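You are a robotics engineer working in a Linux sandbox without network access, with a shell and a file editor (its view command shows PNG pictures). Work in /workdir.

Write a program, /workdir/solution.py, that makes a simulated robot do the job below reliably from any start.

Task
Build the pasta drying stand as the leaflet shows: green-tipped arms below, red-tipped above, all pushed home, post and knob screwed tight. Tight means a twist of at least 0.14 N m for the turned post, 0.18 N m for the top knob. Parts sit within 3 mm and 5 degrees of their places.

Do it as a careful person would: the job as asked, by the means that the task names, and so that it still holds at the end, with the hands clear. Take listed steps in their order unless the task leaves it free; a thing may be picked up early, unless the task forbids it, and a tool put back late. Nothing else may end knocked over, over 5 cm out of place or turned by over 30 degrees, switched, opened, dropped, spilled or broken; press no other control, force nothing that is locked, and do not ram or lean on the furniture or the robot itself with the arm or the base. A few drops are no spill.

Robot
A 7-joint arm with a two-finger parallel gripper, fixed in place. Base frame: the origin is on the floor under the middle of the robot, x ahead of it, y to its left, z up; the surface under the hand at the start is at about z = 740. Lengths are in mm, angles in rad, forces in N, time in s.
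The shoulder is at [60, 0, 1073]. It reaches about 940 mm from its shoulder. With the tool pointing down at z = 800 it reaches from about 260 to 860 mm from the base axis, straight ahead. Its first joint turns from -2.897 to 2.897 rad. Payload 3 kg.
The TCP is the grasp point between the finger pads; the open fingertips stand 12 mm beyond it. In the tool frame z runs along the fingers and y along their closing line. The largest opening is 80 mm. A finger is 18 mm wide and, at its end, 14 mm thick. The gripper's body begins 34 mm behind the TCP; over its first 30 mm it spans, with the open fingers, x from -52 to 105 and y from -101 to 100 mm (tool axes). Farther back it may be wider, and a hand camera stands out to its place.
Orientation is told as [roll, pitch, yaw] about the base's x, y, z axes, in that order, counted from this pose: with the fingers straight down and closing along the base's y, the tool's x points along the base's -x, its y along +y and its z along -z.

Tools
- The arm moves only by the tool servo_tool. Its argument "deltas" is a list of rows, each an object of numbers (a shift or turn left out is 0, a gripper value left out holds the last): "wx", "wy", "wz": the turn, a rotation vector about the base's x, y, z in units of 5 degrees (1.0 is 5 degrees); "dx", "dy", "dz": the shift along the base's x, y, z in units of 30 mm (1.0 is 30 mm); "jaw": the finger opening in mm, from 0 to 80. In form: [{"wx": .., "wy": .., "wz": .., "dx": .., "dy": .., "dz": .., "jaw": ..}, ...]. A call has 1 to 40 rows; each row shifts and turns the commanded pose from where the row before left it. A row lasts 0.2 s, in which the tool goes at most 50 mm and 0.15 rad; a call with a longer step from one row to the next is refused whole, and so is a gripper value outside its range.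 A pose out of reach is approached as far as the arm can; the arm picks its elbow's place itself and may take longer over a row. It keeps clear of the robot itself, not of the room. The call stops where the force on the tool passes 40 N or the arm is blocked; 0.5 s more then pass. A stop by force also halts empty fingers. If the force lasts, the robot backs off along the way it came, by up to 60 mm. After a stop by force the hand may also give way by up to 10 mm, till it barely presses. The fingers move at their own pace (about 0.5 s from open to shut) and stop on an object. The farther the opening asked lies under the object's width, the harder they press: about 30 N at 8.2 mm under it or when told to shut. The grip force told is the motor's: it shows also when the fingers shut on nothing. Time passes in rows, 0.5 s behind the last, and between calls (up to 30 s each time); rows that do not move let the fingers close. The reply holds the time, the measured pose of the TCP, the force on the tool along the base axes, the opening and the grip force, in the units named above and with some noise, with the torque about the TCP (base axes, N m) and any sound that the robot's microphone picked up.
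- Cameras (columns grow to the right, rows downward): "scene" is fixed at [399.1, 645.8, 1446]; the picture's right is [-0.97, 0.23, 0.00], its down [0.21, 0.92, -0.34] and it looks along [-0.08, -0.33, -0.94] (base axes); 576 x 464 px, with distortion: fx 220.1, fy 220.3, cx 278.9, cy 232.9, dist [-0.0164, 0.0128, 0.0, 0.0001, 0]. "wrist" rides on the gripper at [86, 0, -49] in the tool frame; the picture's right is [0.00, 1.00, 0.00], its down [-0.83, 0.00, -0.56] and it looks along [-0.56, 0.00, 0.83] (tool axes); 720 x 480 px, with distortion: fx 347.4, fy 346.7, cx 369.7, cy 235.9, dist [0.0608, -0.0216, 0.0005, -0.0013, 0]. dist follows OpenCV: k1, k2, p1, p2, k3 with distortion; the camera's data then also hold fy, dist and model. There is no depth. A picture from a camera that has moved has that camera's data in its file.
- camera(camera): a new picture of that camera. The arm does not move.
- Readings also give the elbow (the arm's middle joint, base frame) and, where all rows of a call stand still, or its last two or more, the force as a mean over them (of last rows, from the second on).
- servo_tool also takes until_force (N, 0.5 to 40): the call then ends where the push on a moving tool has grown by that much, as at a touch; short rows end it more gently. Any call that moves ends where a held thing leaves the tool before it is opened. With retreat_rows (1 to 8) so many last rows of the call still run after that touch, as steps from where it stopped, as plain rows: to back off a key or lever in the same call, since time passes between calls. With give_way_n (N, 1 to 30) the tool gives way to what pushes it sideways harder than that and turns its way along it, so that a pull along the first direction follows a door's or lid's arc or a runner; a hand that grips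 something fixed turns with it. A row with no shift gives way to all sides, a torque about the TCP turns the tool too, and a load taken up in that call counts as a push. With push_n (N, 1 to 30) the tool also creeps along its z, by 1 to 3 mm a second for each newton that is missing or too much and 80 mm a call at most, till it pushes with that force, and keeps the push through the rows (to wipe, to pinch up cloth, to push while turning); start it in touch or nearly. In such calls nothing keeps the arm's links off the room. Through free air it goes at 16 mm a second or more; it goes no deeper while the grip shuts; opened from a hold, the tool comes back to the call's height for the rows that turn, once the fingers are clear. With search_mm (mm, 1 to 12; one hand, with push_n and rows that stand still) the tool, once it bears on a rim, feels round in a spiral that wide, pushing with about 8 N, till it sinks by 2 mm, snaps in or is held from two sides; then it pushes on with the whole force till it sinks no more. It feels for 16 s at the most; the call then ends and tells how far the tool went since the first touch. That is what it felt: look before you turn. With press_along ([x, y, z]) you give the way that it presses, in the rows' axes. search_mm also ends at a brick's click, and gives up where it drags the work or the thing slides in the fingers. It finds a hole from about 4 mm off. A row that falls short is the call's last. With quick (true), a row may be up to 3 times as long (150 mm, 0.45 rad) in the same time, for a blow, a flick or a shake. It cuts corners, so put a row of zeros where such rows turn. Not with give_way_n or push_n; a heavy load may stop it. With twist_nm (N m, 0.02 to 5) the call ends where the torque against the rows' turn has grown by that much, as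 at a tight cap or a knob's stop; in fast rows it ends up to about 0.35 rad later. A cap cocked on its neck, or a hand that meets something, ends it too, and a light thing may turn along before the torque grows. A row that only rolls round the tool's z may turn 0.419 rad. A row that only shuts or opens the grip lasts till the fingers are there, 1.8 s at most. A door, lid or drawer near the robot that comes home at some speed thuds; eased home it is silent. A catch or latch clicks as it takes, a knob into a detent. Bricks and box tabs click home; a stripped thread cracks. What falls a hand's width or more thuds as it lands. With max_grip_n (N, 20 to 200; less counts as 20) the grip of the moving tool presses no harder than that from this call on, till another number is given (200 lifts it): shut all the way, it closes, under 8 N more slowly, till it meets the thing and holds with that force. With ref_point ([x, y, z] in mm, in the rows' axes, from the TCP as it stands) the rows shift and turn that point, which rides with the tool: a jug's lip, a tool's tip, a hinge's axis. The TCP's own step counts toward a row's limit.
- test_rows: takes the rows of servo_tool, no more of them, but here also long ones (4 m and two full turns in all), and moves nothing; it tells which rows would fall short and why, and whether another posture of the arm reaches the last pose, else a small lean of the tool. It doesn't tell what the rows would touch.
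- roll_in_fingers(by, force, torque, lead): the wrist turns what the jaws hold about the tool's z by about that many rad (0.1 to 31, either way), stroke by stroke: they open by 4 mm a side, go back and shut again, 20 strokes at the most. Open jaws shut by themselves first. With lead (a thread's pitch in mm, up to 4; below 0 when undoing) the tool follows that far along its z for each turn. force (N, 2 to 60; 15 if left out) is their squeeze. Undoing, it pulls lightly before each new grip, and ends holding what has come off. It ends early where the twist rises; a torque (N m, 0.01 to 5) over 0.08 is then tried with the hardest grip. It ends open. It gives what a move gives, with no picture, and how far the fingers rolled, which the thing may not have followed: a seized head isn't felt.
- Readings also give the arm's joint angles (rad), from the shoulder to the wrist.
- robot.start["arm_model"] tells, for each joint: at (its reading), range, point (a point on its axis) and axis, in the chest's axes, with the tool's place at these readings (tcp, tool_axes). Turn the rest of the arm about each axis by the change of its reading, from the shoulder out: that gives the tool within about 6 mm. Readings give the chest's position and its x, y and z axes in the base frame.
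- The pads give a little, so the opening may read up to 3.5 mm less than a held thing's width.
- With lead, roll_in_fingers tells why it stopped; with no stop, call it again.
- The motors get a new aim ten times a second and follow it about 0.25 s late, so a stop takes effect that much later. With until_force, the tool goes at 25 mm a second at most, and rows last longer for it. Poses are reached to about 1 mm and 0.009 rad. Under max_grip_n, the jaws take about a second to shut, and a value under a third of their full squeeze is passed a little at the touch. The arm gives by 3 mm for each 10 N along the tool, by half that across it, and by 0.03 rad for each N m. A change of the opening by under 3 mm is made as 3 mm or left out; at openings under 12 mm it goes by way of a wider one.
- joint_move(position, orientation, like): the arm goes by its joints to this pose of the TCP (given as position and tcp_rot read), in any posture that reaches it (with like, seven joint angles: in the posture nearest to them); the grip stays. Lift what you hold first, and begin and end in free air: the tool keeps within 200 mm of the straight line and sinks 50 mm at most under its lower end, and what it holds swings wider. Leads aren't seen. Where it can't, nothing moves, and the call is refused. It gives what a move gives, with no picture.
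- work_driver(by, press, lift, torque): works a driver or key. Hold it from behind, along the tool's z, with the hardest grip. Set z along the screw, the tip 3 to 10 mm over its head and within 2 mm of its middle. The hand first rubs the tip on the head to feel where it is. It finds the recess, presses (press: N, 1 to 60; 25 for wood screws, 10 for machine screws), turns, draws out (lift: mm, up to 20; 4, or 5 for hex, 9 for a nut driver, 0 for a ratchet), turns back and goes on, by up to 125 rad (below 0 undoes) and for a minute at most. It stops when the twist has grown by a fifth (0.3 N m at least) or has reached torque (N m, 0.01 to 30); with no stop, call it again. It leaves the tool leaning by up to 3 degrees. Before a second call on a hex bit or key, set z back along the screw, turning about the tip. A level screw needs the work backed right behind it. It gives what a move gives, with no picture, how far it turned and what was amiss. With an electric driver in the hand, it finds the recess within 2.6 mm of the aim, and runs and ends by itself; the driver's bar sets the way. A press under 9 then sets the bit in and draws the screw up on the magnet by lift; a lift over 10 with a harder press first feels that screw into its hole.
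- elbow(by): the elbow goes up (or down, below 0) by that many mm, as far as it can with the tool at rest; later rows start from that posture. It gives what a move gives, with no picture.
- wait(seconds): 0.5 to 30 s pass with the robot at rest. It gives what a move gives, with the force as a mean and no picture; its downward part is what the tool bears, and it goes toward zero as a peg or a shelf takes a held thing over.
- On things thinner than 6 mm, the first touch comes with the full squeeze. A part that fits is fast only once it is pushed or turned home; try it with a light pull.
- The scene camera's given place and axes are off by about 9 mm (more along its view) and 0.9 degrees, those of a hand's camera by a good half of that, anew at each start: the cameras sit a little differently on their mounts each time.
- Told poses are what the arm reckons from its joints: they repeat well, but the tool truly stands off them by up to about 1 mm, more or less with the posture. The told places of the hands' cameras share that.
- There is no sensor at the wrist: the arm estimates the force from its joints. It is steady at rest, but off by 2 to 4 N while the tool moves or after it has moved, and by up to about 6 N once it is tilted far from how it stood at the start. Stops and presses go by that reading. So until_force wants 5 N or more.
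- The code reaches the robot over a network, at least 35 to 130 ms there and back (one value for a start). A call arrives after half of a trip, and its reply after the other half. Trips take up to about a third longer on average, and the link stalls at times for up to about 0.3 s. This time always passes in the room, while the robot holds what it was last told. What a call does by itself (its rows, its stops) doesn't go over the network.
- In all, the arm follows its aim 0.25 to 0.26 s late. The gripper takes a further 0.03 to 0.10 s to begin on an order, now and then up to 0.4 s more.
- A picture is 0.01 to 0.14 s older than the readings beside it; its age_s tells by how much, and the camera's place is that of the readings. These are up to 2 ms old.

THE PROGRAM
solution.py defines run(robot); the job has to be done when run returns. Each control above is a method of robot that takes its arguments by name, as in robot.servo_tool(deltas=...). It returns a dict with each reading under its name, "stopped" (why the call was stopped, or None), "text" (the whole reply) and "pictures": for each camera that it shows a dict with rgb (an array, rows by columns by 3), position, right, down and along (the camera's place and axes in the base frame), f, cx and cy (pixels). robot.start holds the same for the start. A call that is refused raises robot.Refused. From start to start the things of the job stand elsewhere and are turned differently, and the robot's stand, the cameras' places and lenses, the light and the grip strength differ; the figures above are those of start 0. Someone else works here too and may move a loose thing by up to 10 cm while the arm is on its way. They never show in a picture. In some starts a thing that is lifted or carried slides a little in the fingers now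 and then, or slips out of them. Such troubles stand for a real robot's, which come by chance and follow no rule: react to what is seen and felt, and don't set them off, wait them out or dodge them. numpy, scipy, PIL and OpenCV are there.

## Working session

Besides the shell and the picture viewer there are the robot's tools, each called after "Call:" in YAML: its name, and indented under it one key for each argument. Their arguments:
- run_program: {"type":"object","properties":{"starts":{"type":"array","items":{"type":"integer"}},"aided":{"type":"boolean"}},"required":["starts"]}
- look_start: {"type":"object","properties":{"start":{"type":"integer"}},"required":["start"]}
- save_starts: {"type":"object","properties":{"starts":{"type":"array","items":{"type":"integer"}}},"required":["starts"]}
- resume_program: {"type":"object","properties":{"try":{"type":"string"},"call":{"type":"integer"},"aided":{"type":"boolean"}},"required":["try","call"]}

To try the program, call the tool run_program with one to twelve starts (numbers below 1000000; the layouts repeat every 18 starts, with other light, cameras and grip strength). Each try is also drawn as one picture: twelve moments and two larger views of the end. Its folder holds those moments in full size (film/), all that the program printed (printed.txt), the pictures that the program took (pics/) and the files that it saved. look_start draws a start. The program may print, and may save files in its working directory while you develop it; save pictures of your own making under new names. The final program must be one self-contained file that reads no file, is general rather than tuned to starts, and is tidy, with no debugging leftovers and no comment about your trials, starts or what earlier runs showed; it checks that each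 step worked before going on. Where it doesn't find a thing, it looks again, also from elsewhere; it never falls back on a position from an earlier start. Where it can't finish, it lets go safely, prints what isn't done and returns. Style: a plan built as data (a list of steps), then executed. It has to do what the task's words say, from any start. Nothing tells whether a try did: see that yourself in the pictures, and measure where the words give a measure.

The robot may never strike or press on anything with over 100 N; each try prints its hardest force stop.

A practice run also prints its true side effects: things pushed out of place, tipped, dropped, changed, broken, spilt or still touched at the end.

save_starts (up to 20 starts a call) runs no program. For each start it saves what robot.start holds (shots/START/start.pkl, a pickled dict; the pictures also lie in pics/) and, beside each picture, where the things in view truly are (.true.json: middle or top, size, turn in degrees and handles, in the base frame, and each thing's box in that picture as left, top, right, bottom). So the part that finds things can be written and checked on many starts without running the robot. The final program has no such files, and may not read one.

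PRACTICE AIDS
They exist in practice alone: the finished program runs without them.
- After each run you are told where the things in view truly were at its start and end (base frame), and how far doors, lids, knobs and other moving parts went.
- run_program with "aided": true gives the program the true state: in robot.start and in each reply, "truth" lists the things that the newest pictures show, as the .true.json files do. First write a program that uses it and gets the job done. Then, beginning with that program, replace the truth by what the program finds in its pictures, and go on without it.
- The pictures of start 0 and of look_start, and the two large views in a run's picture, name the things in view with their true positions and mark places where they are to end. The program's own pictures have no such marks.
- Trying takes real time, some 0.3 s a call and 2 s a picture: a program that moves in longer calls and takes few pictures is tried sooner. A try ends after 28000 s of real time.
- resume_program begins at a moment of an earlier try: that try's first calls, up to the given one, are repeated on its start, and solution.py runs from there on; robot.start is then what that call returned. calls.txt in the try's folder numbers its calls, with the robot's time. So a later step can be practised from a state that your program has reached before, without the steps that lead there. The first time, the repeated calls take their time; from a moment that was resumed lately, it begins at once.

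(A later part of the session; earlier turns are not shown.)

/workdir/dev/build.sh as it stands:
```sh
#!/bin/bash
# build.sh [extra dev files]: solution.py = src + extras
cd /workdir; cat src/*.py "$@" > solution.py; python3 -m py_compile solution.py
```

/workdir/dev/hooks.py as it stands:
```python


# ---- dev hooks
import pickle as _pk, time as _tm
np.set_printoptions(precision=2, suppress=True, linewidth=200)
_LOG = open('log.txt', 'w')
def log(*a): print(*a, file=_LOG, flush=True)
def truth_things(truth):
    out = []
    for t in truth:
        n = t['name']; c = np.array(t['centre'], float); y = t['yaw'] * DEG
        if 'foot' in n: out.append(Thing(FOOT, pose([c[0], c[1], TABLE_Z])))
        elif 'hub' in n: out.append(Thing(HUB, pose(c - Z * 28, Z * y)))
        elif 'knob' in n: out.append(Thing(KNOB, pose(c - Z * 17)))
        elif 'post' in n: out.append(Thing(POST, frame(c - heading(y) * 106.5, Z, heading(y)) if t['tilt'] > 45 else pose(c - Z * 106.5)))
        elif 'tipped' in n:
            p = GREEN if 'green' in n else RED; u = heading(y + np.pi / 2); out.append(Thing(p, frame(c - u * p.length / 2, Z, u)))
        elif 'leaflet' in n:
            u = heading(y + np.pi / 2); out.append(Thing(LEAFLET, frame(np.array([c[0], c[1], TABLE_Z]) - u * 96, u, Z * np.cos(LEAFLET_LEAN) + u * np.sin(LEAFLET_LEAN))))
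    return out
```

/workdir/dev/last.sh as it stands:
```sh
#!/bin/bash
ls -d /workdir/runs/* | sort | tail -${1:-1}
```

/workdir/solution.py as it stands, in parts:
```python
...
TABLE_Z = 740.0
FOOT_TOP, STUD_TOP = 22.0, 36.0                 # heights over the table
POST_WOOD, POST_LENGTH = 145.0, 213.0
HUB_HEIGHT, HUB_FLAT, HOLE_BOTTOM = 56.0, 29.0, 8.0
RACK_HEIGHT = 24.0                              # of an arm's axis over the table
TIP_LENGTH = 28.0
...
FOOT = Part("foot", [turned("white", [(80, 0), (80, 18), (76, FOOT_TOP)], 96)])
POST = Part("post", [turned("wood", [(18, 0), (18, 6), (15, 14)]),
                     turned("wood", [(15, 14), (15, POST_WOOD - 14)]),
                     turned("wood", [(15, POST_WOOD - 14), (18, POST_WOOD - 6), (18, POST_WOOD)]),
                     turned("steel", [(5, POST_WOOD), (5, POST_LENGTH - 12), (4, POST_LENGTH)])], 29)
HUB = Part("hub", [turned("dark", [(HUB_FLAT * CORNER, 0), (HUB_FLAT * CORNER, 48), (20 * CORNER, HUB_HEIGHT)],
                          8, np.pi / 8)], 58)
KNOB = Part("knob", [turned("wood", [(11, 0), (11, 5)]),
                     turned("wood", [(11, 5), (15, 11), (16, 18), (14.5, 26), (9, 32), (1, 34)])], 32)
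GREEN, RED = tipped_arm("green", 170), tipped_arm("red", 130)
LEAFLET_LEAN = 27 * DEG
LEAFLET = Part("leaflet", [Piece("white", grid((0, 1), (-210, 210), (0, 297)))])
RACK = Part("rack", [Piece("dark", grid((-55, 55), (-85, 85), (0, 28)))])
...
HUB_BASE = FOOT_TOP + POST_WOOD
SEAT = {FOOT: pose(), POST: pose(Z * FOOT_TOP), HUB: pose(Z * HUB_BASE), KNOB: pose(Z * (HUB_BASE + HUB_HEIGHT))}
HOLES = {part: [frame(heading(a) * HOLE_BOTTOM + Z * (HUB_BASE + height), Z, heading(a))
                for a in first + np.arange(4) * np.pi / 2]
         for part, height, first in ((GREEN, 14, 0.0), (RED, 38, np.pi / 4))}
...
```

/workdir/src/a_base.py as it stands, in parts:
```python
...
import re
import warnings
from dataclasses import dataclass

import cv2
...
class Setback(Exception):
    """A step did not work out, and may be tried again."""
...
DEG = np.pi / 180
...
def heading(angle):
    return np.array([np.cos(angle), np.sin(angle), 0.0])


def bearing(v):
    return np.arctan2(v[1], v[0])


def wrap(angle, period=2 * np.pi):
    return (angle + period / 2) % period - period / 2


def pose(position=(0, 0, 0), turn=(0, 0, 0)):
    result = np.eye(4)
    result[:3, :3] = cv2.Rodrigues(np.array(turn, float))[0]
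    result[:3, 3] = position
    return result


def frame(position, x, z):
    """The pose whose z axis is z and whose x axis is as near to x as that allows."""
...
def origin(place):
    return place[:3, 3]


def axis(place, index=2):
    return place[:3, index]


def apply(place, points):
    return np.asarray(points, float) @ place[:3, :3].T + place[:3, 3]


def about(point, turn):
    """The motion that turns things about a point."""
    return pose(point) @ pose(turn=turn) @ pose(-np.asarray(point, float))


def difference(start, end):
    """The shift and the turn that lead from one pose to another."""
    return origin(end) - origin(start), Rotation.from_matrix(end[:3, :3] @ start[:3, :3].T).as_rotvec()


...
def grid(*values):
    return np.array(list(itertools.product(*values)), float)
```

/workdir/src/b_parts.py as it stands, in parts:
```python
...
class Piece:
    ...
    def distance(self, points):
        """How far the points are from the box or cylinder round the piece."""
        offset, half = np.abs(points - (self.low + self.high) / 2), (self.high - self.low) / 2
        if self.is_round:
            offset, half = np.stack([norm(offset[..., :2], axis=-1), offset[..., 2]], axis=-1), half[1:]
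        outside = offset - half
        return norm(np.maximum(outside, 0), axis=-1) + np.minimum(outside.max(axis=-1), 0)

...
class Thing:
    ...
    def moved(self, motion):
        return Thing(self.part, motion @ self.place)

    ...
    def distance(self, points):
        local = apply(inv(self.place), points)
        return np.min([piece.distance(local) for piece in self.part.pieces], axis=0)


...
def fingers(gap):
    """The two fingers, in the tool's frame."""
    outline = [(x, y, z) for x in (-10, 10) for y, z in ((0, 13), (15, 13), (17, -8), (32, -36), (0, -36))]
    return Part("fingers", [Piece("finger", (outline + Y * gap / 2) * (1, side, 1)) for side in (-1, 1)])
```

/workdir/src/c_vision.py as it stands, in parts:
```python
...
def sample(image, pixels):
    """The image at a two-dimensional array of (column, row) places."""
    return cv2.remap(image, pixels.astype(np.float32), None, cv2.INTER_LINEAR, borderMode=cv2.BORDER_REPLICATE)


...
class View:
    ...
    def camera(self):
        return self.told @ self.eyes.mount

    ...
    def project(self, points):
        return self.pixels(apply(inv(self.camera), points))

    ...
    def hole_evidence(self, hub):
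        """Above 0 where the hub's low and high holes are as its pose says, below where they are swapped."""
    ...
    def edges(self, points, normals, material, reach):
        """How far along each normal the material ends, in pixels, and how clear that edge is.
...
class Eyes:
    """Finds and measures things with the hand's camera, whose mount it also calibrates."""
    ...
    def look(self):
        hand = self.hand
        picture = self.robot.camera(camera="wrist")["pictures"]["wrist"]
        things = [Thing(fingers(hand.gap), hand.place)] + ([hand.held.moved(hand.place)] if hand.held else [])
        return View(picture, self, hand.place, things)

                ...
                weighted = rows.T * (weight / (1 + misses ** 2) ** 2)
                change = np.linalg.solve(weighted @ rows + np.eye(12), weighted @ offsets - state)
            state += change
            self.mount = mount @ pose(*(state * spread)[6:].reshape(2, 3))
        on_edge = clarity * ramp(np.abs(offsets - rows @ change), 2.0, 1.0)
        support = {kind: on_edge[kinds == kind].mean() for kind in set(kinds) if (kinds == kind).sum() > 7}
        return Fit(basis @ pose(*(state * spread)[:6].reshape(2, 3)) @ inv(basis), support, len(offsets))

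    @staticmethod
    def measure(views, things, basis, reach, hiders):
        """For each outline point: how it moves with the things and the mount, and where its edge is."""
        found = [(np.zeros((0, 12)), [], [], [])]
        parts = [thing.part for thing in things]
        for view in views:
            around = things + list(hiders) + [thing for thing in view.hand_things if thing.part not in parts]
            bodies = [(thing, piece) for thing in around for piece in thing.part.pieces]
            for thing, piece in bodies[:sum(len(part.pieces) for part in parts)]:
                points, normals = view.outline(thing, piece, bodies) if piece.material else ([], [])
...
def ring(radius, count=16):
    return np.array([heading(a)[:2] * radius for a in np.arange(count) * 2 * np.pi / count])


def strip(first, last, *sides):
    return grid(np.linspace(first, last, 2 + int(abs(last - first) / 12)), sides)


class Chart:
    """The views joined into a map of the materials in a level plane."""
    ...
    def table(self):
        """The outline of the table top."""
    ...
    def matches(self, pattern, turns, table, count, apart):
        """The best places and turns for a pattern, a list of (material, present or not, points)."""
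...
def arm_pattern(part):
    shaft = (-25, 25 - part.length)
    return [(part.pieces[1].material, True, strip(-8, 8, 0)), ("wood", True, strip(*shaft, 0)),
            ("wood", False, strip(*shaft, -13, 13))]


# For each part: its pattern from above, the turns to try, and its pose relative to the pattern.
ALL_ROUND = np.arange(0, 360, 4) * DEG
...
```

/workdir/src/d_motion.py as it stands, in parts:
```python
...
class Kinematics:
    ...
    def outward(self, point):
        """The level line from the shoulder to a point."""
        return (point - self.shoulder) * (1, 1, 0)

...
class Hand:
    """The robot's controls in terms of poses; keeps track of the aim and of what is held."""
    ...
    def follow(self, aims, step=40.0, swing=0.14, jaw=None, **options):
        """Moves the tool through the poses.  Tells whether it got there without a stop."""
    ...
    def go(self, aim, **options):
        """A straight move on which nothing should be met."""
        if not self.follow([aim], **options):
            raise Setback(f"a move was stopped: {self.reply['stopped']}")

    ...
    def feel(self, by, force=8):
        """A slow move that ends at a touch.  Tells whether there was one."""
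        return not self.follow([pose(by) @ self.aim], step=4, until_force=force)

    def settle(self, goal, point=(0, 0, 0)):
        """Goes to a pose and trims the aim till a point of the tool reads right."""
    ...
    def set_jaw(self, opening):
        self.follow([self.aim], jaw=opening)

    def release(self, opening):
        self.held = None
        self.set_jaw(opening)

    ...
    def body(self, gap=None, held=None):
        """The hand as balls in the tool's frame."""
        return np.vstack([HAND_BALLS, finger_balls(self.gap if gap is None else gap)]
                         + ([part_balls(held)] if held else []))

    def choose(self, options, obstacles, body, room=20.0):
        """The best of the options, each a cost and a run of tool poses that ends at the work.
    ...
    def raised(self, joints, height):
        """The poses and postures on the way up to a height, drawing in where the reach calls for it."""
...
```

```bash
cd /workdir && python3 - <<'EOF'
import re
p='src/a_base.py'; s=open(p).read()
s=s.replace("import warnings\nfrom dataclasses","import warnings\nfrom contextlib import contextmanager\nfrom dataclasses")
open(p,'w').write(s)
p='src/c_vision.py'; s=open(p).read()
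i=s.index("# For each part: its pattern from above")
s=s[:i]+'''# For each part: its pattern from above, the turns to try, and the poses it may have in the pattern.
ALL_ROUND = np.arange(0, 360, 4) * DEG
LOOKS = {
    LEAFLET: ([("white", True, strip(0, 10, *range(-195, 196, 30))), ("table", True, strip(-35, -22, *range(-195, 196, 30))),
               ("white", False, strip(-5, 10, -245, -230)), ("white", False, strip(-5, 10, 230, 245))],
              ALL_ROUND, [pose(-X * 10, Y * LEAFLET_LEAN)]),
    FOOT: ([("white", True, np.vstack([ring(30), ring(66)])), ("white", False, ring(94))], [0], [pose()]),
    POST: ([("wood", True, strip(-60, 60, -9, 0, 9)), ("wood", False, strip(-60, 60, -28, 28)),
            ("wood", False, grid((-92, 92), (-10, 10)))],
           ALL_ROUND, [frame(Z * 18 - way * POST_WOOD / 2, Z, way) for way in (X, -X)]),
    HUB: ([("dark", True, np.vstack([ring(12), ring(22)])), ("dark", False, ring(50)), ("wood", False, ring(22))],
          [0], [pose(turn=Z * turn * DEG) for turn in (0, 15, 30)]),
    KNOB: ([("wood", True, np.vstack([ring(4), ring(10)])), ("wood", False, ring(26))], [0], [pose()]),
    **{part: (arm_pattern(part), ALL_ROUND, [frame((TIP_LENGTH / 2 - part.length, 0, height), Z, X) for height in (RACK_HEIGHT, 6)])
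       for part in (GREEN, RED)}}


'''
s=s.replace('''    @staticmethod
    def measure(''','''    def best_fit(self, views, guesses, reach, hiders=()):
        """Slides each guess over the table to its edges.  Gives the one that fits best, and how well."""
        results = []
        for guess in guesses:
            spin = 0 if guess.part in (FOOT, KNOB) else 10
            fit = self.fit(views, [guess], pose(guess.middle), (reach, reach, 0, 0, 0, spin), reach, hiders)
            results.append((guess.moved(fit.motion), fit.quality))
        return max(results, key=lambda result: result[1])

    @staticmethod
    def measure(''')
open(p,'w').write(s)
EOF
cat > src/e_scene.py <<'EOF'
# -------------------------------------------------------------------------- what is on the table

STOCK = {POST: 1, GREEN: 4, RED: 4, HUB: 1, KNOB: 1}
GOOD_FIT = 0.4          # the least share of an outline that has to lie on edges


class Scene:
    """Knows where the things are, and looks for them with the hand's camera."""

    def __init__(self, hand, eyes):
        self.hand, self.eyes = hand, eyes
        self.table = None
        self.stand = np.eye(4)
        self.built = [Thing(FOOT, SEAT[FOOT])]      # placed in the stand's frame
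        self.loose, self.leaflet, self.racks = [], [], {}
        self.sweeps = 0

    @property
    def standing(self):
        return [thing.moved(self.stand) for thing in self.built]

    def fitted(self, part):
        return [thing for thing in self.built if thing.part is part]

    def obstacles(self, *left_out):
        things = self.standing + self.loose + self.leaflet + list(self.racks.values())
        return [thing for thing in things if thing not in left_out and thing.part not in left_out]

    def visit(self, options, gap=80, *left_out):
        """Takes the hand to the first pose of the best option.  Gives that option's index."""
        hand = self.hand
        index, joints = hand.choose(options, self.obstacles(*left_out), hand.body(hand.gap if hand.held else gap))
        hand.travel(joints, self.obstacles())
        return index

    def look_at(self, point, yaw, height, side=0.0):
        """A picture of a point from so high over it; yaw 0 looks away from the robot."""
        inward, options = bearing(-self.hand.kinematics.outward(point)), []
        for change in (0, -20, 20, -40, 40):
            back = heading(inward + (yaw + change) * DEG)
            place = point + Z * height + back * (0.6 * height - 56) + np.cross(Z, back) * side
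            options.append((abs(change) / 10, [frame(place, back, -Z)]))
        self.visit(options)
        return self.eyes.look()

    def sweep(self):
        """Pictures of the whole table from high up, from other places each time."""
        hand, views = self.hand, []
        first = bearing(hand.kinematics.outward(origin(hand.place))) + self.sweeps * 0.2 % 0.6
        reach = 500 + (0, -50, 40)[self.sweeps % 3]
        self.sweeps += 1
        for turns in (np.arange(0, -4, -1), np.arange(1, 4)):
            for out in map(heading, first + turns * 0.6):
                place = hand.kinematics.shoulder * (1, 1, 0) + out * reach + Z * (TABLE_Z + 440)
                self.visit([(0, [frame(place, -out, -Z - out * 0.25)])])
                views.append(self.eyes.look())
                if views[-1].maps["table"].mean() < 0.2 and len(views) > 1:
                    break
        return views

    def chart(self, views, hiders=()):
        return Chart(views, TABLE_Z + 20, self.hand.kinematics.shoulder, 1100, hiders)

    def find(self, views, chart, part, count=1, known=()):
        """The likeliest things of a kind in the views, apart from the known ones."""
        pattern, turns, lies = LOOKS[part]
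        results = []
        for place, turn, score in chart.matches(pattern, turns, self.table, count + 3, max(part.width, 20)):
            guesses = [Thing(part, pose([*place, TABLE_Z], Z * turn) @ lie) for lie in lies]
            thing, quality = self.eyes.best_fit(views, guesses, 25 if part in (LEAFLET, FOOT) else 10, known)
            results.append((score * quality, thing))
        found = []
        for merit, thing in sorted(results, key=lambda result: -result[0]):
            if merit > 0.15 and all(other.distance(thing.middle) > 3 for other in [*known, *found]):
                found.append(thing)
        return found[:count]

    def survey(self):
        """Finds the stand and all the parts that are not in it."""
        views = self.sweep()
        chart = self.chart(views)
        if not self.leaflet:
            self.table = chart.table()
            self.leaflet = self.find(views, chart, LEAFLET)
        feet = self.find(views, self.chart(views, self.leaflet), FOOT)
        if not feet or not self.leaflet:
            raise Setback("the foot or the leaflet is not to be seen")
        self.stand = pose(origin(feet[0].place) - origin(self.stand)) @ self.stand
        if len(self.built) == 1 and not self.hand.held:
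            views += self.calibrate(views)
            self.leaflet = [self.eyes.best_fit(views, self.leaflet, 20)[0]]
        else:
            self.inspect(reach=20)
        chart, self.loose = self.chart(views, self.leaflet + self.standing), []
        for part, stock in STOCK.items():
            count = stock - len(self.fitted(part)) - bool(self.hand.held and self.hand.held.part is part)
            found = self.find(views, chart, part, count, self.obstacles(RACK)) if count else []
            self.loose += found
            if len(found) < count:
                raise Setback(f"a {part.name} is not to be seen")
            if count > 1 and part not in self.racks:
                middle = np.mean([thing.middle for thing in found], axis=0) * (1, 1, 0) + Z * TABLE_Z
                self.racks[part] = Thing(RACK, frame(middle, axis(found[0].place), Z))

    def calibrate(self, far_views):
        """Works out how the camera sits on its mount from the foot's rim, seen from all round."""
        centre = apply(self.stand, Z * FOOT_TOP)
        views = [self.look_at(centre, *where) for where in
                 ((-100, 130), (-90, 270, 110), (0, 270, -110), (10, 130), (130, 270), (140, 130))]
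        for reach in (25, 6):
            fit = self.eyes.fit(far_views + views, self.standing, self.stand, (20, 20, 0, 0, 0, 0), reach,
                                mount_spread=(6, 6, 6, 0.8, 0.8, 0.8))
            self.stand = fit.motion @ self.stand
        if fit.quality < 0.7:
            self.eyes.mount = np.eye(4)
            raise Setback("the camera could not be calibrated on the foot")
        return views

    def fit_stand(self, views, reach):
        """Corrects the stand's place, and its turn where the hub is in view."""
        core = [thing for thing in self.standing if thing.part in SEAT]
        arms = [thing for thing in self.standing if thing.part not in SEAT]
        spin = 8 if self.fitted(HUB) else 0
        turns = (0, -15 * DEG, 15 * DEG) if spin and reach > 10 else (0,)
        fits = []
        for start in (about(origin(self.stand), Z * turn) for turn in turns):
            fit = self.eyes.fit(views, [thing.moved(start) for thing in core], self.stand, (reach, reach, 0, 0, 0, spin), reach, arms)
            fits.append((fit.quality, fit.motion @ start, fit))
        _, motion, fit = max(fits, key=lambda result: result[0])
        if fit.support.get("white", 0) < GOOD_FIT:
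            raise Setback("the foot is not where it was")
        self.stand = motion @ self.stand
        return fit

    def inspect(self, reach=15):
        """Measures the stand from three sides, and makes sure that its last part is on it."""
        views = [self.look_at(apply(self.stand, Z * FOOT_TOP), yaw, 310) for yaw in (-80, 0, 80)]
        self.fit_stand(views, reach)
        last = self.standing[-1]
        if last.part in SEAT:
            fit = self.eyes.fit(views, [last], last.place, (1, 1, 3, 0, 0, 0), 5, self.standing[:-1])
            if fit.quality < GOOD_FIT:
                self.built.pop()
                raise Setback(f"the {last.part.name} is not on the stand")
        if self.fitted(HUB):
            evidence = sum(view.hole_evidence(self.fitted(HUB)[0].moved(self.stand)) for view in views)
            if evidence < 0 and not self.fitted(GREEN):
                self.stand = self.stand @ pose(turn=Z * np.pi / 4)
        return views

    def check_foot(self, view):
        """Follows a small shift of the stand, by its foot alone.  Gives the shift."""
        foot, *others = self.standing
        fit = self.eyes.fit([view], [foot], self.stand, (10, 10, 0, 0, 0, 0), 12, others)
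        if fit.quality < GOOD_FIT:
            raise Setback("the foot is not where it was")
        shift = origin(fit.motion @ self.stand) - origin(self.stand)
        self.stand = pose(shift) @ self.stand
        return shift

    def check_hold(self, view):
        """Measures how the held part sits in the fingers."""
        held = self.hand.held.moved(view.tool)
        fit = self.eyes.fit([view], [held], view.tool, (6, 0, 2, 0, 3, 0), 10)
        if fit.quality < GOOD_FIT:
            raise Setback(f"the {held.part.name} does not sit in the fingers as it should")
        self.hand.held = held.moved(inv(view.tool) @ fit.motion)

    def locate(self, thing):
        """Measures a loose thing from close by.  Gives how far it is from where it was thought to be."""
        view = self.eyes.look()
        turns = (0, -15, 15) if thing.part is HUB else (0,)
        guesses = [thing.moved(about(thing.middle, Z * turn * DEG)) for turn in turns]
        seen, quality = self.eyes.best_fit([view], guesses, 10, self.obstacles(thing, RACK, LEAFLET))
        if quality < GOOD_FIT:
            raise Setback(f"the {thing.part.name} is not where it was")
        motion = seen.place @ inv(thing.place)
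        thing.place = seen.place
        if thing.part is HUB and view.hole_evidence(thing) < 0:
            thing.place = thing.place @ pose(turn=Z * np.pi / 4)
        return motion


EOF
cat > src/f_job.py <<'EOF'
# ------------------------------------------------------------------------------------- the job

GRIP_AT = {POST: 100, HUB: 38, KNOB: 20, GREEN: 86, RED: 82}        # along the part, from its origin
OPENING = {POST: 55, HUB: 80, KNOB: 55, GREEN: 26, RED: 26}
# How far over its seat a part first rests, and how far over that it stands where it misses the hole.
RESTS = {POST: (5, 9), HUB: (0, 68), KNOB: (8, 4)}
PITCH = 1.25
HOLE_DEPTH = HUB_FLAT - HOLE_BOTTOM
HOPS = [np.zeros(3)] + [heading(a) * r for r, n in ((2.5, 6), (5, 10)) for a in np.arange(n) * 2 * np.pi / n]
TWIST = 18 * DEG


def grips(thing):
    """The ways to take a thing from above, each with a cost."""
    point, line = apply(thing.place, Z * GRIP_AT[thing.part]), axis(thing.place)
    if line[2] > 0.7:
        return [(0, frame(point, thing.place[:3, :3] @ heading(turn * np.pi / 4), -Z)) for turn in range(8)]
    point[2] = max(point[2], TABLE_Z + 15)
    return [(abs(roll) / 3 + pitch, frame(point, line, -Z) @ pose(turn=X * roll * DEG) @ pose(turn=Y * pitch * DEG))
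            for roll in (0, -7, 7, -14, 14) for pitch in (0, 6)]


class Job:
    """The steps of the job.  Each can be begun again after a setback."""

    def __init__(self, robot):
        self.hand = Hand(robot)
        self.eyes = Eyes(robot, self.hand)
        self.scene = Scene(self.hand, self.eyes)
        self.source = None      # where the held part was taken from

    @contextmanager
    def leaving_by(self, way, opening):
        """However the work inside ends, the hand backs off by this shift, open unless it carries a part."""
        try:
            yield
        finally:
            if not self.hand.held:
                self.hand.set_jaw(opening)
            self.hand.follow([pose(way) @ self.hand.aim], step=20)

    def close_on(self, width):
        self.hand.set_jaw(0)
        if not -4 < self.hand.gap - width < 2:
            raise Setback(f"the fingers closed to {self.hand.gap:.0f} mm on a thing {width:.0f} mm wide")

    def reach_in(self, goal, opening):
        """Brings the open fingers round a thing, feeling their way."""
        hand = self.hand
        hand.go(goal @ pose(-Z * 55), jaw=opening, step=20)
        if hand.feel(axis(goal) * 55, force=12):
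            raise Setback("the fingers met something")
        hand.settle(goal)

    def fetch(self, part):
        """Picks up the part of this kind that lies nearest to the stand."""
        hand, scene = self.hand, self.scene
        if hand.held:
            return
        thing = min((t for t in scene.loose if t.part is part), key=lambda t: norm(t.middle - origin(scene.stand)))
        left_out = (thing, RACK) if part in HOLES else (thing,)
        for _ in range(3):
            options = [(cost, [grip @ pose(-Z * 85), pose(Z * 15) @ grip, grip]) for cost, grip in grips(thing)]
            grip = options[scene.visit(options, OPENING[part], *left_out)][1][-1]
            goal = scene.locate(thing) @ grip
            shift, turn = difference(grip, goal)
            if norm(shift) < 5 and norm(turn) < 5 * DEG:
                break
        with self.leaving_by(Z * 15, OPENING[part]):
            self.reach_in(goal, OPENING[part])
            self.close_on(part.width)
            held = inv(hand.place) @ thing.place
            hand.held = Thing(part, frame(origin(held) * (1, 0, 1), -Z if abs(held[2, 2]) < 0.7 else axis(held, 0), axis(held) * (1, 0, 1)))
            self.source = hand.place @ hand.held.place
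            scene.loose.remove(thing)
        hand.go(pose(Z * 15) @ goal @ pose(-Z * 50))
        scene.check_hold(self.eyes.look())

    def put_back(self):
        """Lays the held part down where it came from."""
        hand, part = self.hand, self.hand.held.part
        goal = self.source @ inv(hand.held.place)
        self.scene.visit([(0, [pose(Z * 15) @ goal @ pose(-Z * 50), pose(Z * 15) @ goal])], 0, RACK)
        hand.go(pose(Z * 15) @ goal)
        with self.leaving_by(-axis(goal) * 60, OPENING[part]):
            hand.feel(-Z * 25)
            self.scene.loose.append(hand.held.moved(hand.place))
            hand.held = None

    def set_on(self, part):
        """Sets the post on the foot's stud, or the hub or the knob on the post's pin."""
        hand, scene = self.hand, self.scene
        self.fetch(part)
        rest, rim = RESTS[part]
        if part is HUB:     # turned so that the hand can get at each of its holes
            first = bearing(hand.kinematics.outward(origin(scene.stand))) + 30 * DEG
            turns = first + np.arange(8) * np.pi / 4
        else:
            turns = np.arange(0, 360, 10) * DEG
        places = [pose(Z * (origin(SEAT[part])[2] + rest), Z * turn) for turn in turns]
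        tools = [pose(origin(scene.stand)) @ place @ inv(hand.held.place) for place in places]
        options = [(0, [pose(Z * (rim + 35)) @ tool, tool @ pose(-Z * 70), tool]) for tool in tools]
        place = places[scene.visit(options, 0, POST, HUB)]
        view = self.eyes.look()
        scene.check_hold(view)
        if axis(hand.place)[2] < -0.7:
            scene.check_foot(view)
        goal = pose(origin(scene.stand)) @ place
        with self.leaving_by(Z * (rim + 25), OPENING[part]):
            self.lower(goal, rim)
            hand.release(OPENING[part])
            hand.shift(-axis(hand.place) * 70, step=20)
        if part is HUB:
            scene.stand = pose(origin(scene.stand)) @ pose(turn=Z * bearing(axis(place, 0)))
        scene.built.append(Thing(part, pose(Z * rest) @ SEAT[part]))

    def lower(self, goal, rim):
        """Lowers the held part to its place, and hops round where it comes down on the rim of its hole."""
        hand = self.hand
        end = origin(hand.held.place)
        for hop in HOPS:
            hand.settle(pose(hop + Z * (rim + 4)) @ goal @ inv(hand.held.place), end)
            touched = hand.feel(-Z * (rim + 10))
            height = apply(hand.place, end)[2] - origin(goal)[2]
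            if touched and abs(height) < min(rim / 2, 2.5):
                return
            if height < 0:
                break
            hand.shift(Z * (rim + 4 - height))
        raise Setback(f"the {hand.held.part.name} did not find its place")

    def mount(self, part):
        if not self.scene.fitted(part):
            self.set_on(part)
        self.scene.inspect()

    def screw_down(self, part, height, width):
        """Spins the post or the knob down its thread, gripping from above at this height over the table."""
        hand, scene = self.hand, self.scene
        if not scene.fitted(part):
            self.mount(part)
        thing = scene.fitted(part)[0]
        rest = origin(thing.place)[2] - origin(SEAT[part])[2]
        point = apply(scene.stand, Z * (height + rest))
        goal = frame(point, -hand.kinematics.outward(point), -Z)
        scene.visit([(0, [goal @ pose(-Z * 85), goal])], width + 22, part, HUB)
        goal = pose(scene.check_foot(self.eyes.look())) @ goal
        with self.leaving_by(Z * 70, width + 22):
            self.reach_in(goal, width + 22)
            self.close_on(width)
            needed, total = rest / PITCH * 2 * np.pi, 0
            while total < needed + 25:
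                rolled, stopped = hand.roll(by=10, force=25, torque=0.12, lead=PITCH)
                total += max(rolled, 1)
                if stopped and total > needed - 6:
                    break
            else:
                raise Setback(f"the {part.name} does not come to the end of its thread")
        thing.place = SEAT[part]
        scene.inspect()

    def tighten(self, part):
        """Gives the post a last turn by its wood, or the knob by its waist, pressing the foot on the table."""
        hand, scene = self.hand, self.scene
        point = apply(scene.stand @ SEAT[part], Z * GRIP_AT[part])
        ways = [frame(point, Z, heading(a)) if part is POST else frame(point, heading(a), -Z) for a in np.arange(0, 360, 10) * DEG]
        stroke = about(point, -Z * 35 * DEG)
        start = ways[scene.visit([(0, [way @ pose(-Z * 85), stroke @ way, way]) for way in ways], OPENING[part], part, HUB)]
        start = pose(scene.check_foot(self.eyes.look())) @ start
        stroke = about(origin(start), -Z * 35 * DEG)
        with self.leaving_by(-axis(start) * 80, OPENING[part]):
            self.reach_in(start, OPENING[part])
            for _ in range(3):
                self.close_on(part.width)
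                hand.shift(-Z * 3)
                hand.follow([stroke @ hand.aim], swing=0.06, twist_nm=0.25)
                hand.set_jaw(OPENING[part])
                hand.settle(start)
        scene.inspect()

    def make_room(self):
        """Moves the stand by its knob, if the hand could not get at the racks or round the stand otherwise."""
        hand, scene = self.hand, self.scene
        here = origin(scene.stand)
        shifts = grid(np.arange(-250, 251, 10), np.arange(-250, 251, 10), [0])
        spots = here + shifts
        reach = norm(hand.kinematics.outward(spots), axis=1)
        lack = [450 - reach, reach - 600, 170 - scene.leaflet[0].distance(spots),
                [100 - cv2.pointPolygonTest(scene.table, tuple(spot[:2]), True) for spot in spots]]
        lack += [(290 if arm.part is RED else 190) - norm((spots - arm.middle)[:, :2], axis=1) for arm in scene.loose]
        for thing in scene.obstacles(*SEAT):
            room = [thing.distance(here + shifts * share + Z * 20) for share in np.linspace(0, 1, 6)]
            lack.append(3 * (min(room[0][0], 95) - np.min(room, axis=0)))
        shift = shifts[np.argmin(norm(shifts, axis=1) + 5 * np.maximum(lack, 0).sum(axis=0))]
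        if norm(shift) < 15:
            return
        point = apply(scene.stand @ SEAT[KNOB], Z * GRIP_AT[KNOB])
        ways = [frame(point, heading(a), -Z) for a in np.arange(0, 360, 15) * DEG]
        start = ways[scene.visit([(0, [way @ pose(-Z * 85), pose(shift) @ way, way]) for way in ways], OPENING[KNOB], KNOB, HUB)]
        start = pose(scene.check_foot(self.eyes.look())) @ start
        with self.leaving_by(Z * 70, OPENING[KNOB]):
            self.reach_in(start, OPENING[KNOB])
            self.close_on(KNOB.width)
            hand.shift(Z * 8, step=3)
            hand.shift(shift, step=6)
            hand.shift(-Z * 8, step=3)
        scene.stand = pose(shift) @ scene.stand
        scene.inspect()

    def free_holes(self, part):
        taken = [axis(arm.place) for arm in self.scene.fitted(part)]
        return [hole for hole in HOLES[part] if all(axis(hole) @ line < 0.9 for line in taken)]

    def next_hole(self, part):
        """The free hole that points farthest from the arms still to be fetched."""
        scene = self.scene
        others = [arm.middle for arm in scene.loose if arm.part is part] or [origin(scene.stand)]
        return max(self.free_holes(part), key=lambda hole: norm(apply(scene.stand @ hole, Z * 150) - np.mean(others, axis=0)))

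    def arm_tool(self, hole, gap, roll):
        """The tool's pose where the held arm's end is so far from the hole's bottom."""
        return self.scene.stand @ hole @ pose(Z * gap, Z * roll) @ inv(self.hand.held.place)

    def feed(self, hole, distance):
        """Feeds the held arm along its hole, twisting it to and fro so that a light push is enough."""
        hand = self.hand
        line, point = axis(self.scene.stand @ hole), origin(hand.aim @ hand.held.place)
        count = 1 + int(np.ceil(abs(distance) / 2.3))
        twists = [TWIST * (-1) ** k for k in range(count - 1)] + [0]
        travel = np.r_[np.arange(0.5, count - 1), count - 1] * distance / (count - 1)
        aims = [pose(-line * way) @ about(point, line * twist) @ hand.aim for way, twist in zip(travel, twists)]
        if not hand.follow(aims, swing=0.1):
            raise Setback(f"the arm was stopped in its hole: {hand.reply['stopped']}")

    def arm_gap(self, hole):
        """How far the held arm's end is from the bottom of its hole, as seen now."""
        self.scene.check_foot(self.eyes.look())
        return origin(inv(self.scene.stand @ hole) @ self.hand.place @ self.hand.held.place)[2]

    def insert(self, part):
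        """Fetches an arm and works it into a free hole."""
        hand, scene = self.hand, self.scene
        self.fetch(part)
        hole = self.next_hole(part)
        rolls = np.array([0, -8, 8]) * DEG
        options = [(abs(roll) * 20, [pose(Z * 25) @ self.arm_tool(hole, HOLE_DEPTH + 15, roll)]
                    + [self.arm_tool(hole, gap, roll + twist) for gap in (HOLE_DEPTH, 0) for twist in (-TWIST, TWIST)]) for roll in rolls]
        roll = rolls[scene.visit(options)]
        hand.go(self.arm_tool(hole, HOLE_DEPTH + 10, roll))
        view = self.eyes.look()
        scene.check_hold(view)
        if norm(scene.check_foot(view)) > 6:
            raise Setback("the stand has been moved")
        line = axis(scene.stand @ hole)
        hand.settle(self.arm_tool(hole, HOLE_DEPTH + 3, roll), origin(hand.held.place))
        hand.shift(-line * 7, step=2.5)
        self.feed(hole, 7)
        gap = self.arm_gap(hole)
        if gap > HOLE_DEPTH - 5:
            self.feed(hole, -12)
            hand.shift(line * 15)
            raise Setback("the arm missed its hole")
        scene.built.append(Thing(part, hole))
        self.finish_feed(hole, gap)

    def finish_feed(self, hole, gap):
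        hand = self.hand
        opening = OPENING[hand.held.part]
        with self.leaving_by(-axis(hand.place) * 60, opening):
            try:
                self.feed(hole, gap + 2)
            finally:
                hand.held = None

    def gauge(self, arm):
        """Looks down on an arm in the stand.  Gives its place and how far it is short of home."""
        hand, scene = self.hand, self.scene
        line = axis(scene.stand @ arm.place)
        point = apply(scene.stand, Z * 330)
        turns = np.array([0, -10, 10, -25, 25]) * DEG
        backs = [heading(bearing(line) + turn) for turn in turns]
        scene.visit([(abs(turn) * 20, [frame(point + back * 110, back, -Z)]) for turn, back in zip(turns, backs)])
        hand.set_jaw(80)
        view = self.eyes.look()
        scene.fit_stand([view], 10)
        thing = arm.moved(scene.stand)
        others = [other.moved(scene.stand) for other in scene.built if other is not arm]
        fit = self.eyes.fit([view], [thing], thing.place, (0, 0, 10, 2, 2, 0), 20, others)
        if fit.quality < GOOD_FIT:
            scene.built.remove(arm)
            raise Setback(f"a {arm.part.name} is missing from its hole")
        thing = thing.moved(fit.motion)
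        return thing, origin(inv(scene.stand @ arm.place) @ thing.place)[2]

    def drive_home(self, arm):
        """Measures an arm in the stand, and pushes it on till it is home."""
        hand, scene = self.hand, self.scene
        for _ in range(3):
            thing, gap = self.gauge(arm)
            if gap < 1.6:
                return
            grip = frame(apply(thing.place, Z * GRIP_AT[arm.part]), axis(thing.place), -Z)
            scene.visit([(0, [grip @ pose(-Z * 70), grip])], OPENING[arm.part], arm.part)
            with self.leaving_by(Z * 20, OPENING[arm.part]):
                self.reach_in(grip, OPENING[arm.part])
                self.close_on(arm.part.width)
                hand.held = thing.moved(inv(hand.place))
                self.finish_feed(arm.place, gap + 1)
        raise Setback(f"a {arm.part.name} stays {gap:.0f} mm short of home")

    def add_arms(self, part, count):
        """Brings the number of these arms in the stand up to count."""
        while len(self.scene.fitted(part)) < count:
            self.insert(part)
        self.drive_home(self.scene.fitted(part)[-1])

    def check_arms(self):
        for part in HOLES:
            if self.free_holes(part):
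                self.add_arms(part, len(HOLES[part]))
        for arm in self.scene.built[len(SEAT):]:
            self.drive_home(arm)

    def survey(self):
        if not self.hand.held:
            self.hand.set_jaw(80)
        self.scene.survey()

    def withdraw(self):
        """Puts back what is still held, and lifts the hand clear."""
        hand = self.hand
        if hand.held:
            self.put_back()
        hand.follow([hand.raised(hand.joints, TABLE_Z + 400)[0]])


# ------------------------------------------------------------------------------------ the plan

@dataclass
class Step:
    name: str
    action: object
    arguments: tuple = ()


PLAN = [
    Step("find the parts", Job.survey),
    Step("stand the post on the foot's stud", Job.mount, (POST,)),
    Step("screw the post down by its pin", Job.screw_down, (POST, FOOT_TOP + POST_LENGTH - 26, 10)),
    Step("tighten the post", Job.tighten, (POST,)),
    Step("slide the hub onto the pin", Job.mount, (HUB,)),
    Step("set the knob on the pin", Job.mount, (KNOB,)),
    Step("screw the knob down", Job.screw_down, (KNOB, HUB_BASE + HUB_HEIGHT + GRIP_AT[KNOB], KNOB.width)),
    Step("tighten the knob", Job.tighten, (KNOB,)),
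    Step("make room round the stand", Job.make_room),
    *[Step(f"push {part.name} {count} home", Job.add_arms, (part, count)) for part in (GREEN, RED) for count in (1, 2, 3, 4)],
    Step("check that all the arms are still home", Job.check_arms),
]
ATTEMPTS = 5


def carry_out(job, step, troubles):
    """Tries a step, with a new look over the table after each setback.  Tells whether it worked."""
    for attempt in range(ATTEMPTS):
        try:
            if attempt and step.action is not Job.survey:
                job.survey()
            if attempt > 1 and job.hand.held:
                job.put_back()
            step.action(job, *step.arguments)
            return True
        except troubles as trouble:
            print(f"Setback in '{step.name}': {trouble}")
    return False


def run(robot):
    job, troubles = Job(robot), (Setback, robot.Refused)
    undone = list(itertools.dropwhile(lambda step: carry_out(job, step, troubles), PLAN))
    try:
        job.withdraw()
    except troubles as trouble:
        print(f"The hand could not withdraw: {trouble}")
    print("Not done: " + "; ".join(step.name for step in undone) if undone else "The stand is built.")
EOF
cat > dev/trace.py <<'EOF'


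# ---- dev tracing
import traceback as _tb
_S = dict(truth={}, job=None, n=0, depth=0, views=[])
def _f(v, d=1): return np.round(np.asarray(v, float), d).tolist()
def _t(): return _S['job'].hand.reply['t'] if _S['job'] else 0
class _Robot:
    def __init__(s, r): s._r = r; s.start = r.start; s.Refused = r.Refused
    def __getattr__(s, name):
        fn = getattr(s._r, name)
        def call(**kw):
            _S['n'] += 1
            try: r = fn(**kw)
            except s.Refused as e: log('   REFUSED', name, e); raise
            if name == 'camera':
                _S['truth'] = r.get('truth', []); _S['pic'] = r['pictures'][kw['camera']]
            else:
                odd = [l for l in r['text'].split('\n') if any(w in l for w in ('sound', 'heard', 'thud', 'click', 'crack'))]
                if name == 'roll_in_fingers' or r['stopped'] or odd or 'twist_nm' in kw:
                    log('     #%d' % _S['n'], name, {k: v for k, v in kw.items() if k not in ('deltas', 'like', 'orientation', 'position')}, 'p', r['position'], 'F', r['wrist_force'], 'T', r['ft_torque'], 'gap', r['finger_gap'],
                        re.findall(r'rolled: \S+', r['text']), (r['stopped'] or '')[:70], odd)
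            return r
        return call
def _near(thing):
    key = {FOOT: 'foot', POST: 'post', HUB: 'hub', KNOB: 'knob', GREEN: 'green', RED: 'red', LEAFLET: 'leaflet'}[thing.part]
    c = [t for t in _S['truth'] if key in t['name']]
    if not c: return None
    return min(c, key=lambda t: norm(np.array(t['centre']) - thing.middle))
def _err(thing):
    t = _near(thing)
    if t is None: return 'unseen'
    e = thing.middle - t['centre']
    if thing.part is FOOT: e[2] += 7
    s = 'err %s' % _f(e)
    if thing.part is HUB: s += ' yaw %.1f' % wrap(bearing(axis(thing.place, 0)) / DEG - t['yaw'], 90)
    elif abs(axis(thing.place)[2]) < .7: s += ' yaw %.1f' % wrap(bearing(axis(thing.place)) / DEG - t['yaw'] - (90 if thing.part in HOLES else 0), 180 if thing.part in HOLES else 360)
    return s + ' tilt %.1f/%s' % (np.degrees(np.arccos(np.clip(axis(thing.place)[2], -1, 1))), t['tilt'])
def _wrap(cls, name, after):
    fn = getattr(cls, name)
    def w(self, *a, **k):
        r = fn(self, *a, **k)
        try: after(self, r, *a)
        except Exception: log(_tb.format_exc())
        return r
    setattr(cls, name, w)
def _after_look(self, v):
    _S['views'].append(dict(pic=_S['pic'], tool=v.tool, gap=self.hand.gap, n=_S['n'], truth=_S['truth'], mount=self.mount,
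        held=self.hand.held and (self.hand.held.part.name, self.hand.held.place), stand=_S['job'].scene.stand, built=[(t.part.name, t.place) for t in _S['job'].scene.built]))
    if _S['truth']: _S.setdefault('all', {}).update({(t['name'], tuple(t['centre'])): t for t in _S['truth']})
def _after_fit(self, fit, *a): _S['fit'] = fit
def _q(): return {k: round(float(v), 2) for k, v in _S['fit'].support.items()}
def _after_survey(self, r):
    keep = _S['truth']; _S['truth'] = list(_S.pop('all', {}).values())
    log('   survey:', '; '.join(t.part.name[:4] + ' ' + _err(t).split(' tilt')[0][4:] for t in self.standing[:1] + self.loose), 'leaflet', _f(origin(self.leaflet[0].place), 0), _f(bearing(axis(self.leaflet[0].place, 0)) / DEG, 0), 'true', (_near(self.leaflet[0]) or {}).get('centre'))
    _S['truth'] = keep
_wrap(Eyes, 'look', _after_look); _wrap(Eyes, 'fit', _after_fit); _wrap(Scene, 'survey', _after_survey)
_wrap(Scene, 'sweep', lambda s, v: log('   sweep', [(round(bearing(s.hand.kinematics.outward(origin(w.tool))) / DEG), round(float(w.maps['table'].mean()), 2)) for w in v]))
_wrap(Scene, 'calibrate', lambda s, v, *a: log('   calib', _q(), _f(origin(s.eyes.mount)), _f(difference(np.eye(4), s.eyes.mount)[1] / DEG), 'white', _f(np.median(sample(v[0].rgb, v[0].project(apply(s.stand, np.c_[ring(50, 40), np.full(40, 22)]))[None])[0], axis=0), 0)))
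_wrap(Scene, 'fit_stand', lambda s, f, v, *a: log('   stand', len(v), {k: round(float(x), 2) for k, x in f.support.items()}, _f(origin(s.stand)[:2]), _err(s.standing[min(len(s.built) - 1, 2)])))
_wrap(Scene, 'inspect', lambda s, v, *a: log('   inspect', s.built[-1].part.name, _q(), 'dz %.1f' % origin(_S['fit'].motion)[2], _err(s.standing[-1]), [round(w.hole_evidence(s.standing[2]), 1) for w in v] if len(s.built) > 2 else '', [(t['name'][-4:], t['yaw']) for t in _S['truth'] if t['name'][-4:] in ('foot', 'post', ' hub', 'knob')]))
_wrap(Scene, 'check_foot', lambda s, d, v: log('   foot #%d' % _S['n'], _q(), 'shift', _f(d[:2]), _err(s.standing[0]), 'F', _f(s.hand.force)))
_wrap(Scene, 'check_hold', lambda s, d, v: log('   hold #%d' % _S['n'], _q(), 'grip', _f(origin(inv(s.hand.held.place))), 'change', _f((inv(v.tool) @ _S['fit'].motion @ v.tool)[:3, 3]), '%.1f' % (difference(np.eye(4), inv(v.tool) @ _S['fit'].motion @ v.tool)[1][1] / DEG), _err(s.hand.held.moved(v.tool)), 'gap', s.hand.gap))
_wrap(Scene, 'locate', lambda s, m, t: log('   locate #%d' % _S['n'], t.part.name[:5], _q(), 'moved', _f(t.middle - apply(inv(m), t.middle)), _err(t)))
_wrap(Job, 'gauge', lambda s, r, a: log('   gauge #%d' % _S['n'], _q(), 'gap %.1f' % r[1], _err(r[0]), 'true gap', _true_gap(r[0])))
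_wrap(Job, 'arm_gap', lambda s, r, a: log('   arm_gap %.1f' % r))
def _true_gap(thing):
    t, h = _near(thing), [t for t in _S['truth'] if 'hub' in t['name']]
    return round(norm((np.array(t['centre']) - h[0]['centre'])[:2]) - thing.part.length / 2 - 8, 1) if t and h else None
_carry = carry_out
def carry_out(job, step, troubles):
    _S['job'] = job; t0 = _tm.process_time(); log('==', step.name, '#%d' % _S['n'], 't', _t())
    if globals().get('STOP_AT') == step.name: return False
    return _carry(job, step, troubles)
def print(*a):
    log('!!', '#%d' % _S['n'], *a); __import__('builtins').print(*a)
_run = run
def run(robot):
    try: _run(_Robot(robot))
    except Exception: log(_tb.format_exc()); raise
    finally:
        log('end', _t(), 'cpu %.0f' % _tm.process_time())
        for v in _S['views']: v['pic'] = dict(v['pic'], rgb=cv2.imencode('.png', v['pic']['rgb'])[1])
        _pk.dump(_S['views'], open('views.pkl', 'wb'))
EOF
dev/build.sh dev/hooks.py dev/trace.py; ls src; df -h . | tail -1; nproc
```

```text
a_base.py
b_parts.py
c_vision.py
d_motion.py
e_scene.py
f_job.py
/dev/vda        252G  1.9G   80G   3% /
2
```

Call:
run_program:
  starts: [3]
  aided: true

```text
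start 3: the program crashed; ended at 0 s after 0 calls; force stops 0; side effects: none; picture: runs/022_start3/film.png
truly, at the start (base frame, mm): marble foot middle [236.0, 553.0, 758.0], turned -33.0 degrees; arm hub middle [479.0, 428.0, 768.0], turned 169.0 degrees; long green-tipped arm middle [121.0, 819.0, 764.0], turned -45.0 degrees; long green-tipped arm middle [151.0, 789.0, 764.0], turned -45.0 degrees; long green-tipped arm middle [181.0, 759.0, 764.0], turned -45.0 degrees; long green-tipped arm middle [211.0, 730.0, 764.0], turned -45.0 degrees; short red-tipped arm middle [588.0, 352.0, 764.0], turned -45.0 degrees; short red-tipped arm middle [618.0, 323.0, 764.0], turned -45.0 degrees; short red-tipped arm middle [648.0, 293.0, 764.0], turned -45.0 degrees; short red-tipped arm middle [677.0, 263.0, 764.0], turned -45.0 degrees; turned post middle [416.0, 662.0, 758.0], turned -85.0 degrees; top knob middle [364.0, 365.0, 757.0], turned 55.0 degrees
truly, at the end (base frame, mm): marble foot middle [236.0, 553.0, 758.0], turned -33.0 degrees; arm hub middle [479.0, 428.0, 768.0], turned 169.0 degrees; long green-tipped arm middle [121.0, 819.0, 764.0], turned -45.0 degrees; long green-tipped arm middle [151.0, 789.0, 764.0], turned -45.0 degrees; long green-tipped arm middle [181.0, 759.0, 764.0], turned -45.0 degrees; long green-tipped arm middle [211.0, 730.0, 764.0], turned -45.0 degrees; short red-tipped arm middle [588.0, 352.0, 764.0], turned -45.0 degrees; short red-tipped arm middle [618.0, 323.0, 764.0], turned -45.0 degrees; short red-tipped arm middle [648.0, 293.0, 764.0], turned -45.0 degrees; short red-tipped arm middle [677.0, 263.0, 764.0], turned -45.0 degrees; turned post middle [416.0, 662.0, 758.0], turned -85.0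 degrees; top knob middle [364.0, 365.0, 757.0], turned 55.0 degrees
Traceback (most recent call last):
  File "solution.py", line 1442, in run
    try: _run(_Robot(robot))
         ~~~~^^^^^^^^^^^^^^^
  File "solution.py", line 1338, in run
    undone = list(itertools.dropwhile(lambda step: carry_out(job, step, troubles), PLAN))
  File "solution.py", line 1338, in <lambda>
    undone = list(itertools.dropwhile(lambda step: carry_out(job, step, troubles), PLAN))
                                                   ~~~~~~~~~^^^^^^^^^^^^^^^^^^^^^
  File "solution.py", line 1435, in carry_out
    _S['job'] = job; t0 = _tm.process_time(); log('==', step.name, '#%d' % _S['n'], 't', _t())
                                              ~~~^^^^^^^^^^^^^^^^^^^^^^^^^^^^^^^^^^^^^^^^^^^^^
  File "solution.py", line 1350, in log
    def log(*a): print(*a, file=_LOG, flush=True)
                 ~~~~~^^^^^^^^^^^^^^^^^^^^^^^^^^^
TypeError: print() got an unexpected keyword argument 'file'

During handling of the above exception, another exception occurred:

Traceback (most recent call last):
  File "solution.py", line 1443, in run
    except Exception: log(_tb.format_exc()); raise
                      ~~~^^^^^^^^^^^^^^^^^^
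  File "solution.py", line 1350, in log
    def log(*a): print(*a, file=_LOG, flush=True)
                 ~~~~~^^^^^^^^^^^^^^^^^^^^^^^^^^^
TypeError: print() got an unexpected keyword argument 'file'

During handling of the above exception, another exception occurred:

Traceback (most recent call last):
  File "solution.py", line 1445, in run
    log('end', _t(), 'cpu %.0f' % _tm.process_time())
    ~~~^^^^^^^^^^^^^^^^^^^^^^^^^^^^^^^^^^^^^^^^^^^^^^
  File "solution.py", line 1350, in log
    def log(*a): print(*a, file=_LOG, flush=True)
                 ~~~~~^^^^^^^^^^^^^^^^^^^^^^^^^^^
TypeError: print() got an unexpected keyword argument 'file'
```

```bash
cd /workdir && sed -i "s/^def log(\*a): print(\*a, file=_LOG, flush=True)/def log(*a): __import__('builtins').print(*a, file=_LOG, flush=True)/" dev/hooks.py && dev/build.sh dev/hooks.py dev/trace.py; wc -l src/*
```

```text
   92 src/a_base.py
  106 src/b_parts.py
  294 src/c_vision.py
  284 src/d_motion.py
  183 src/e_scene.py
  384 src/f_job.py
 1343 total
```

Call:
run_program:
  starts: [3]
  aided: true

```text
start 3: the program ran to its end; ended at 55 s after 51 calls; force stops 0; side effects: none; picture: runs/023_start3/film.png
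truly, at the start (base frame, mm): marble foot middle [236.0, 553.0, 758.0], turned -33.0 degrees; arm hub middle [479.0, 428.0, 768.0], turned 169.0 degrees; long green-tipped arm middle [121.0, 819.0, 764.0], turned -45.0 degrees; long green-tipped arm middle [151.0, 789.0, 764.0], turned -45.0 degrees; long green-tipped arm middle [181.0, 759.0, 764.0], turned -45.0 degrees; long green-tipped arm middle [211.0, 730.0, 764.0], turned -45.0 degrees; short red-tipped arm middle [588.0, 352.0, 764.0], turned -45.0 degrees; short red-tipped arm middle [618.0, 323.0, 764.0], turned -45.0 degrees; short red-tipped arm middle [648.0, 293.0, 764.0], turned -45.0 degrees; short red-tipped arm middle [677.0, 263.0, 764.0], turned -45.0 degrees; turned post middle [416.0, 662.0, 758.0], turned -85.0 degrees; top knob middle [364.0, 365.0, 757.0], turned 55.0 degrees
truly, at the end (base frame, mm): marble foot middle [236.0, 553.0, 758.0], turned -33.0 degrees; arm hub middle [479.0, 428.0, 768.0], turned 169.0 degrees; long green-tipped arm middle [121.0, 819.0, 764.0], turned -45.0 degrees; long green-tipped arm middle [151.0, 789.0, 764.0], turned -45.0 degrees; long green-tipped arm middle [181.0, 759.0, 764.0], turned -45.0 degrees; long green-tipped arm middle [211.0, 730.0, 764.0], turned -45.0 degrees; short red-tipped arm middle [588.0, 352.0, 764.0], turned -45.0 degrees; short red-tipped arm middle [618.0, 323.0, 764.0], turned -45.0 degrees; short red-tipped arm middle [648.0, 293.0, 764.0], turned -45.0 degrees; short red-tipped arm middle [677.0, 263.0, 764.0], turned -45.0 degrees; turned post middle [416.0, 662.0, 758.0], turned -85.0 degrees; top knob middle [364.0, 365.0, 757.0], turned 55.0 degrees
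Setback in 'find the parts': it found no way there; nothing moved
Setback in 'find the parts': it found no way there; nothing moved
Setback in 'find the parts': it found no way there; nothing moved
Setback in 'find the parts': it found no way there; nothing moved
Setback in 'find the parts': it found no way there; nothing moved
Not done: find the parts; stand the post on the foot's stud; screw the post down by its pin; tighten the post; slide the hub onto the pin; set the knob on the pin; screw the knob down; tighten the knob; make room round the stand; push green-tipped arm 1 home; push green-tipped arm 2 home; push green-tipped arm 3 home; push green-tipped arm 4 home; push red-tipped arm 1 home; push red-tipped arm 2 home; push red-tipped arm 3 home; push red-tipped arm 4 home; check that all the arms are still home
```

```bash
cd /workdir; cut -c1-250 $(dev/last.sh)/log.txt | head -150
```

```text
== find the parts #0 t 0.0
   REFUSED joint_move it found no way there; nothing moved
!! #13 Setback in 'find the parts': it found no way there; nothing moved
   REFUSED joint_move it found no way there; nothing moved
!! #24 Setback in 'find the parts': it found no way there; nothing moved
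   REFUSED joint_move it found no way there; nothing moved
!! #35 Setback in 'find the parts': it found no way there; nothing moved
   REFUSED joint_move it found no way there; nothing moved
!! #48 Setback in 'find the parts': it found no way there; nothing moved
   REFUSED joint_move it found no way there; nothing moved
!! #50 Setback in 'find the parts': it found no way there; nothing moved
!! #51 Not done: find the parts; stand the post on the foot's stud; screw the post down by its pin; tighten the post; slide the hub onto the pin; set the knob on the pin; screw the knob down; tighten the knob; make room round the stand; push green-ti
end 55.2 cpu 1
```

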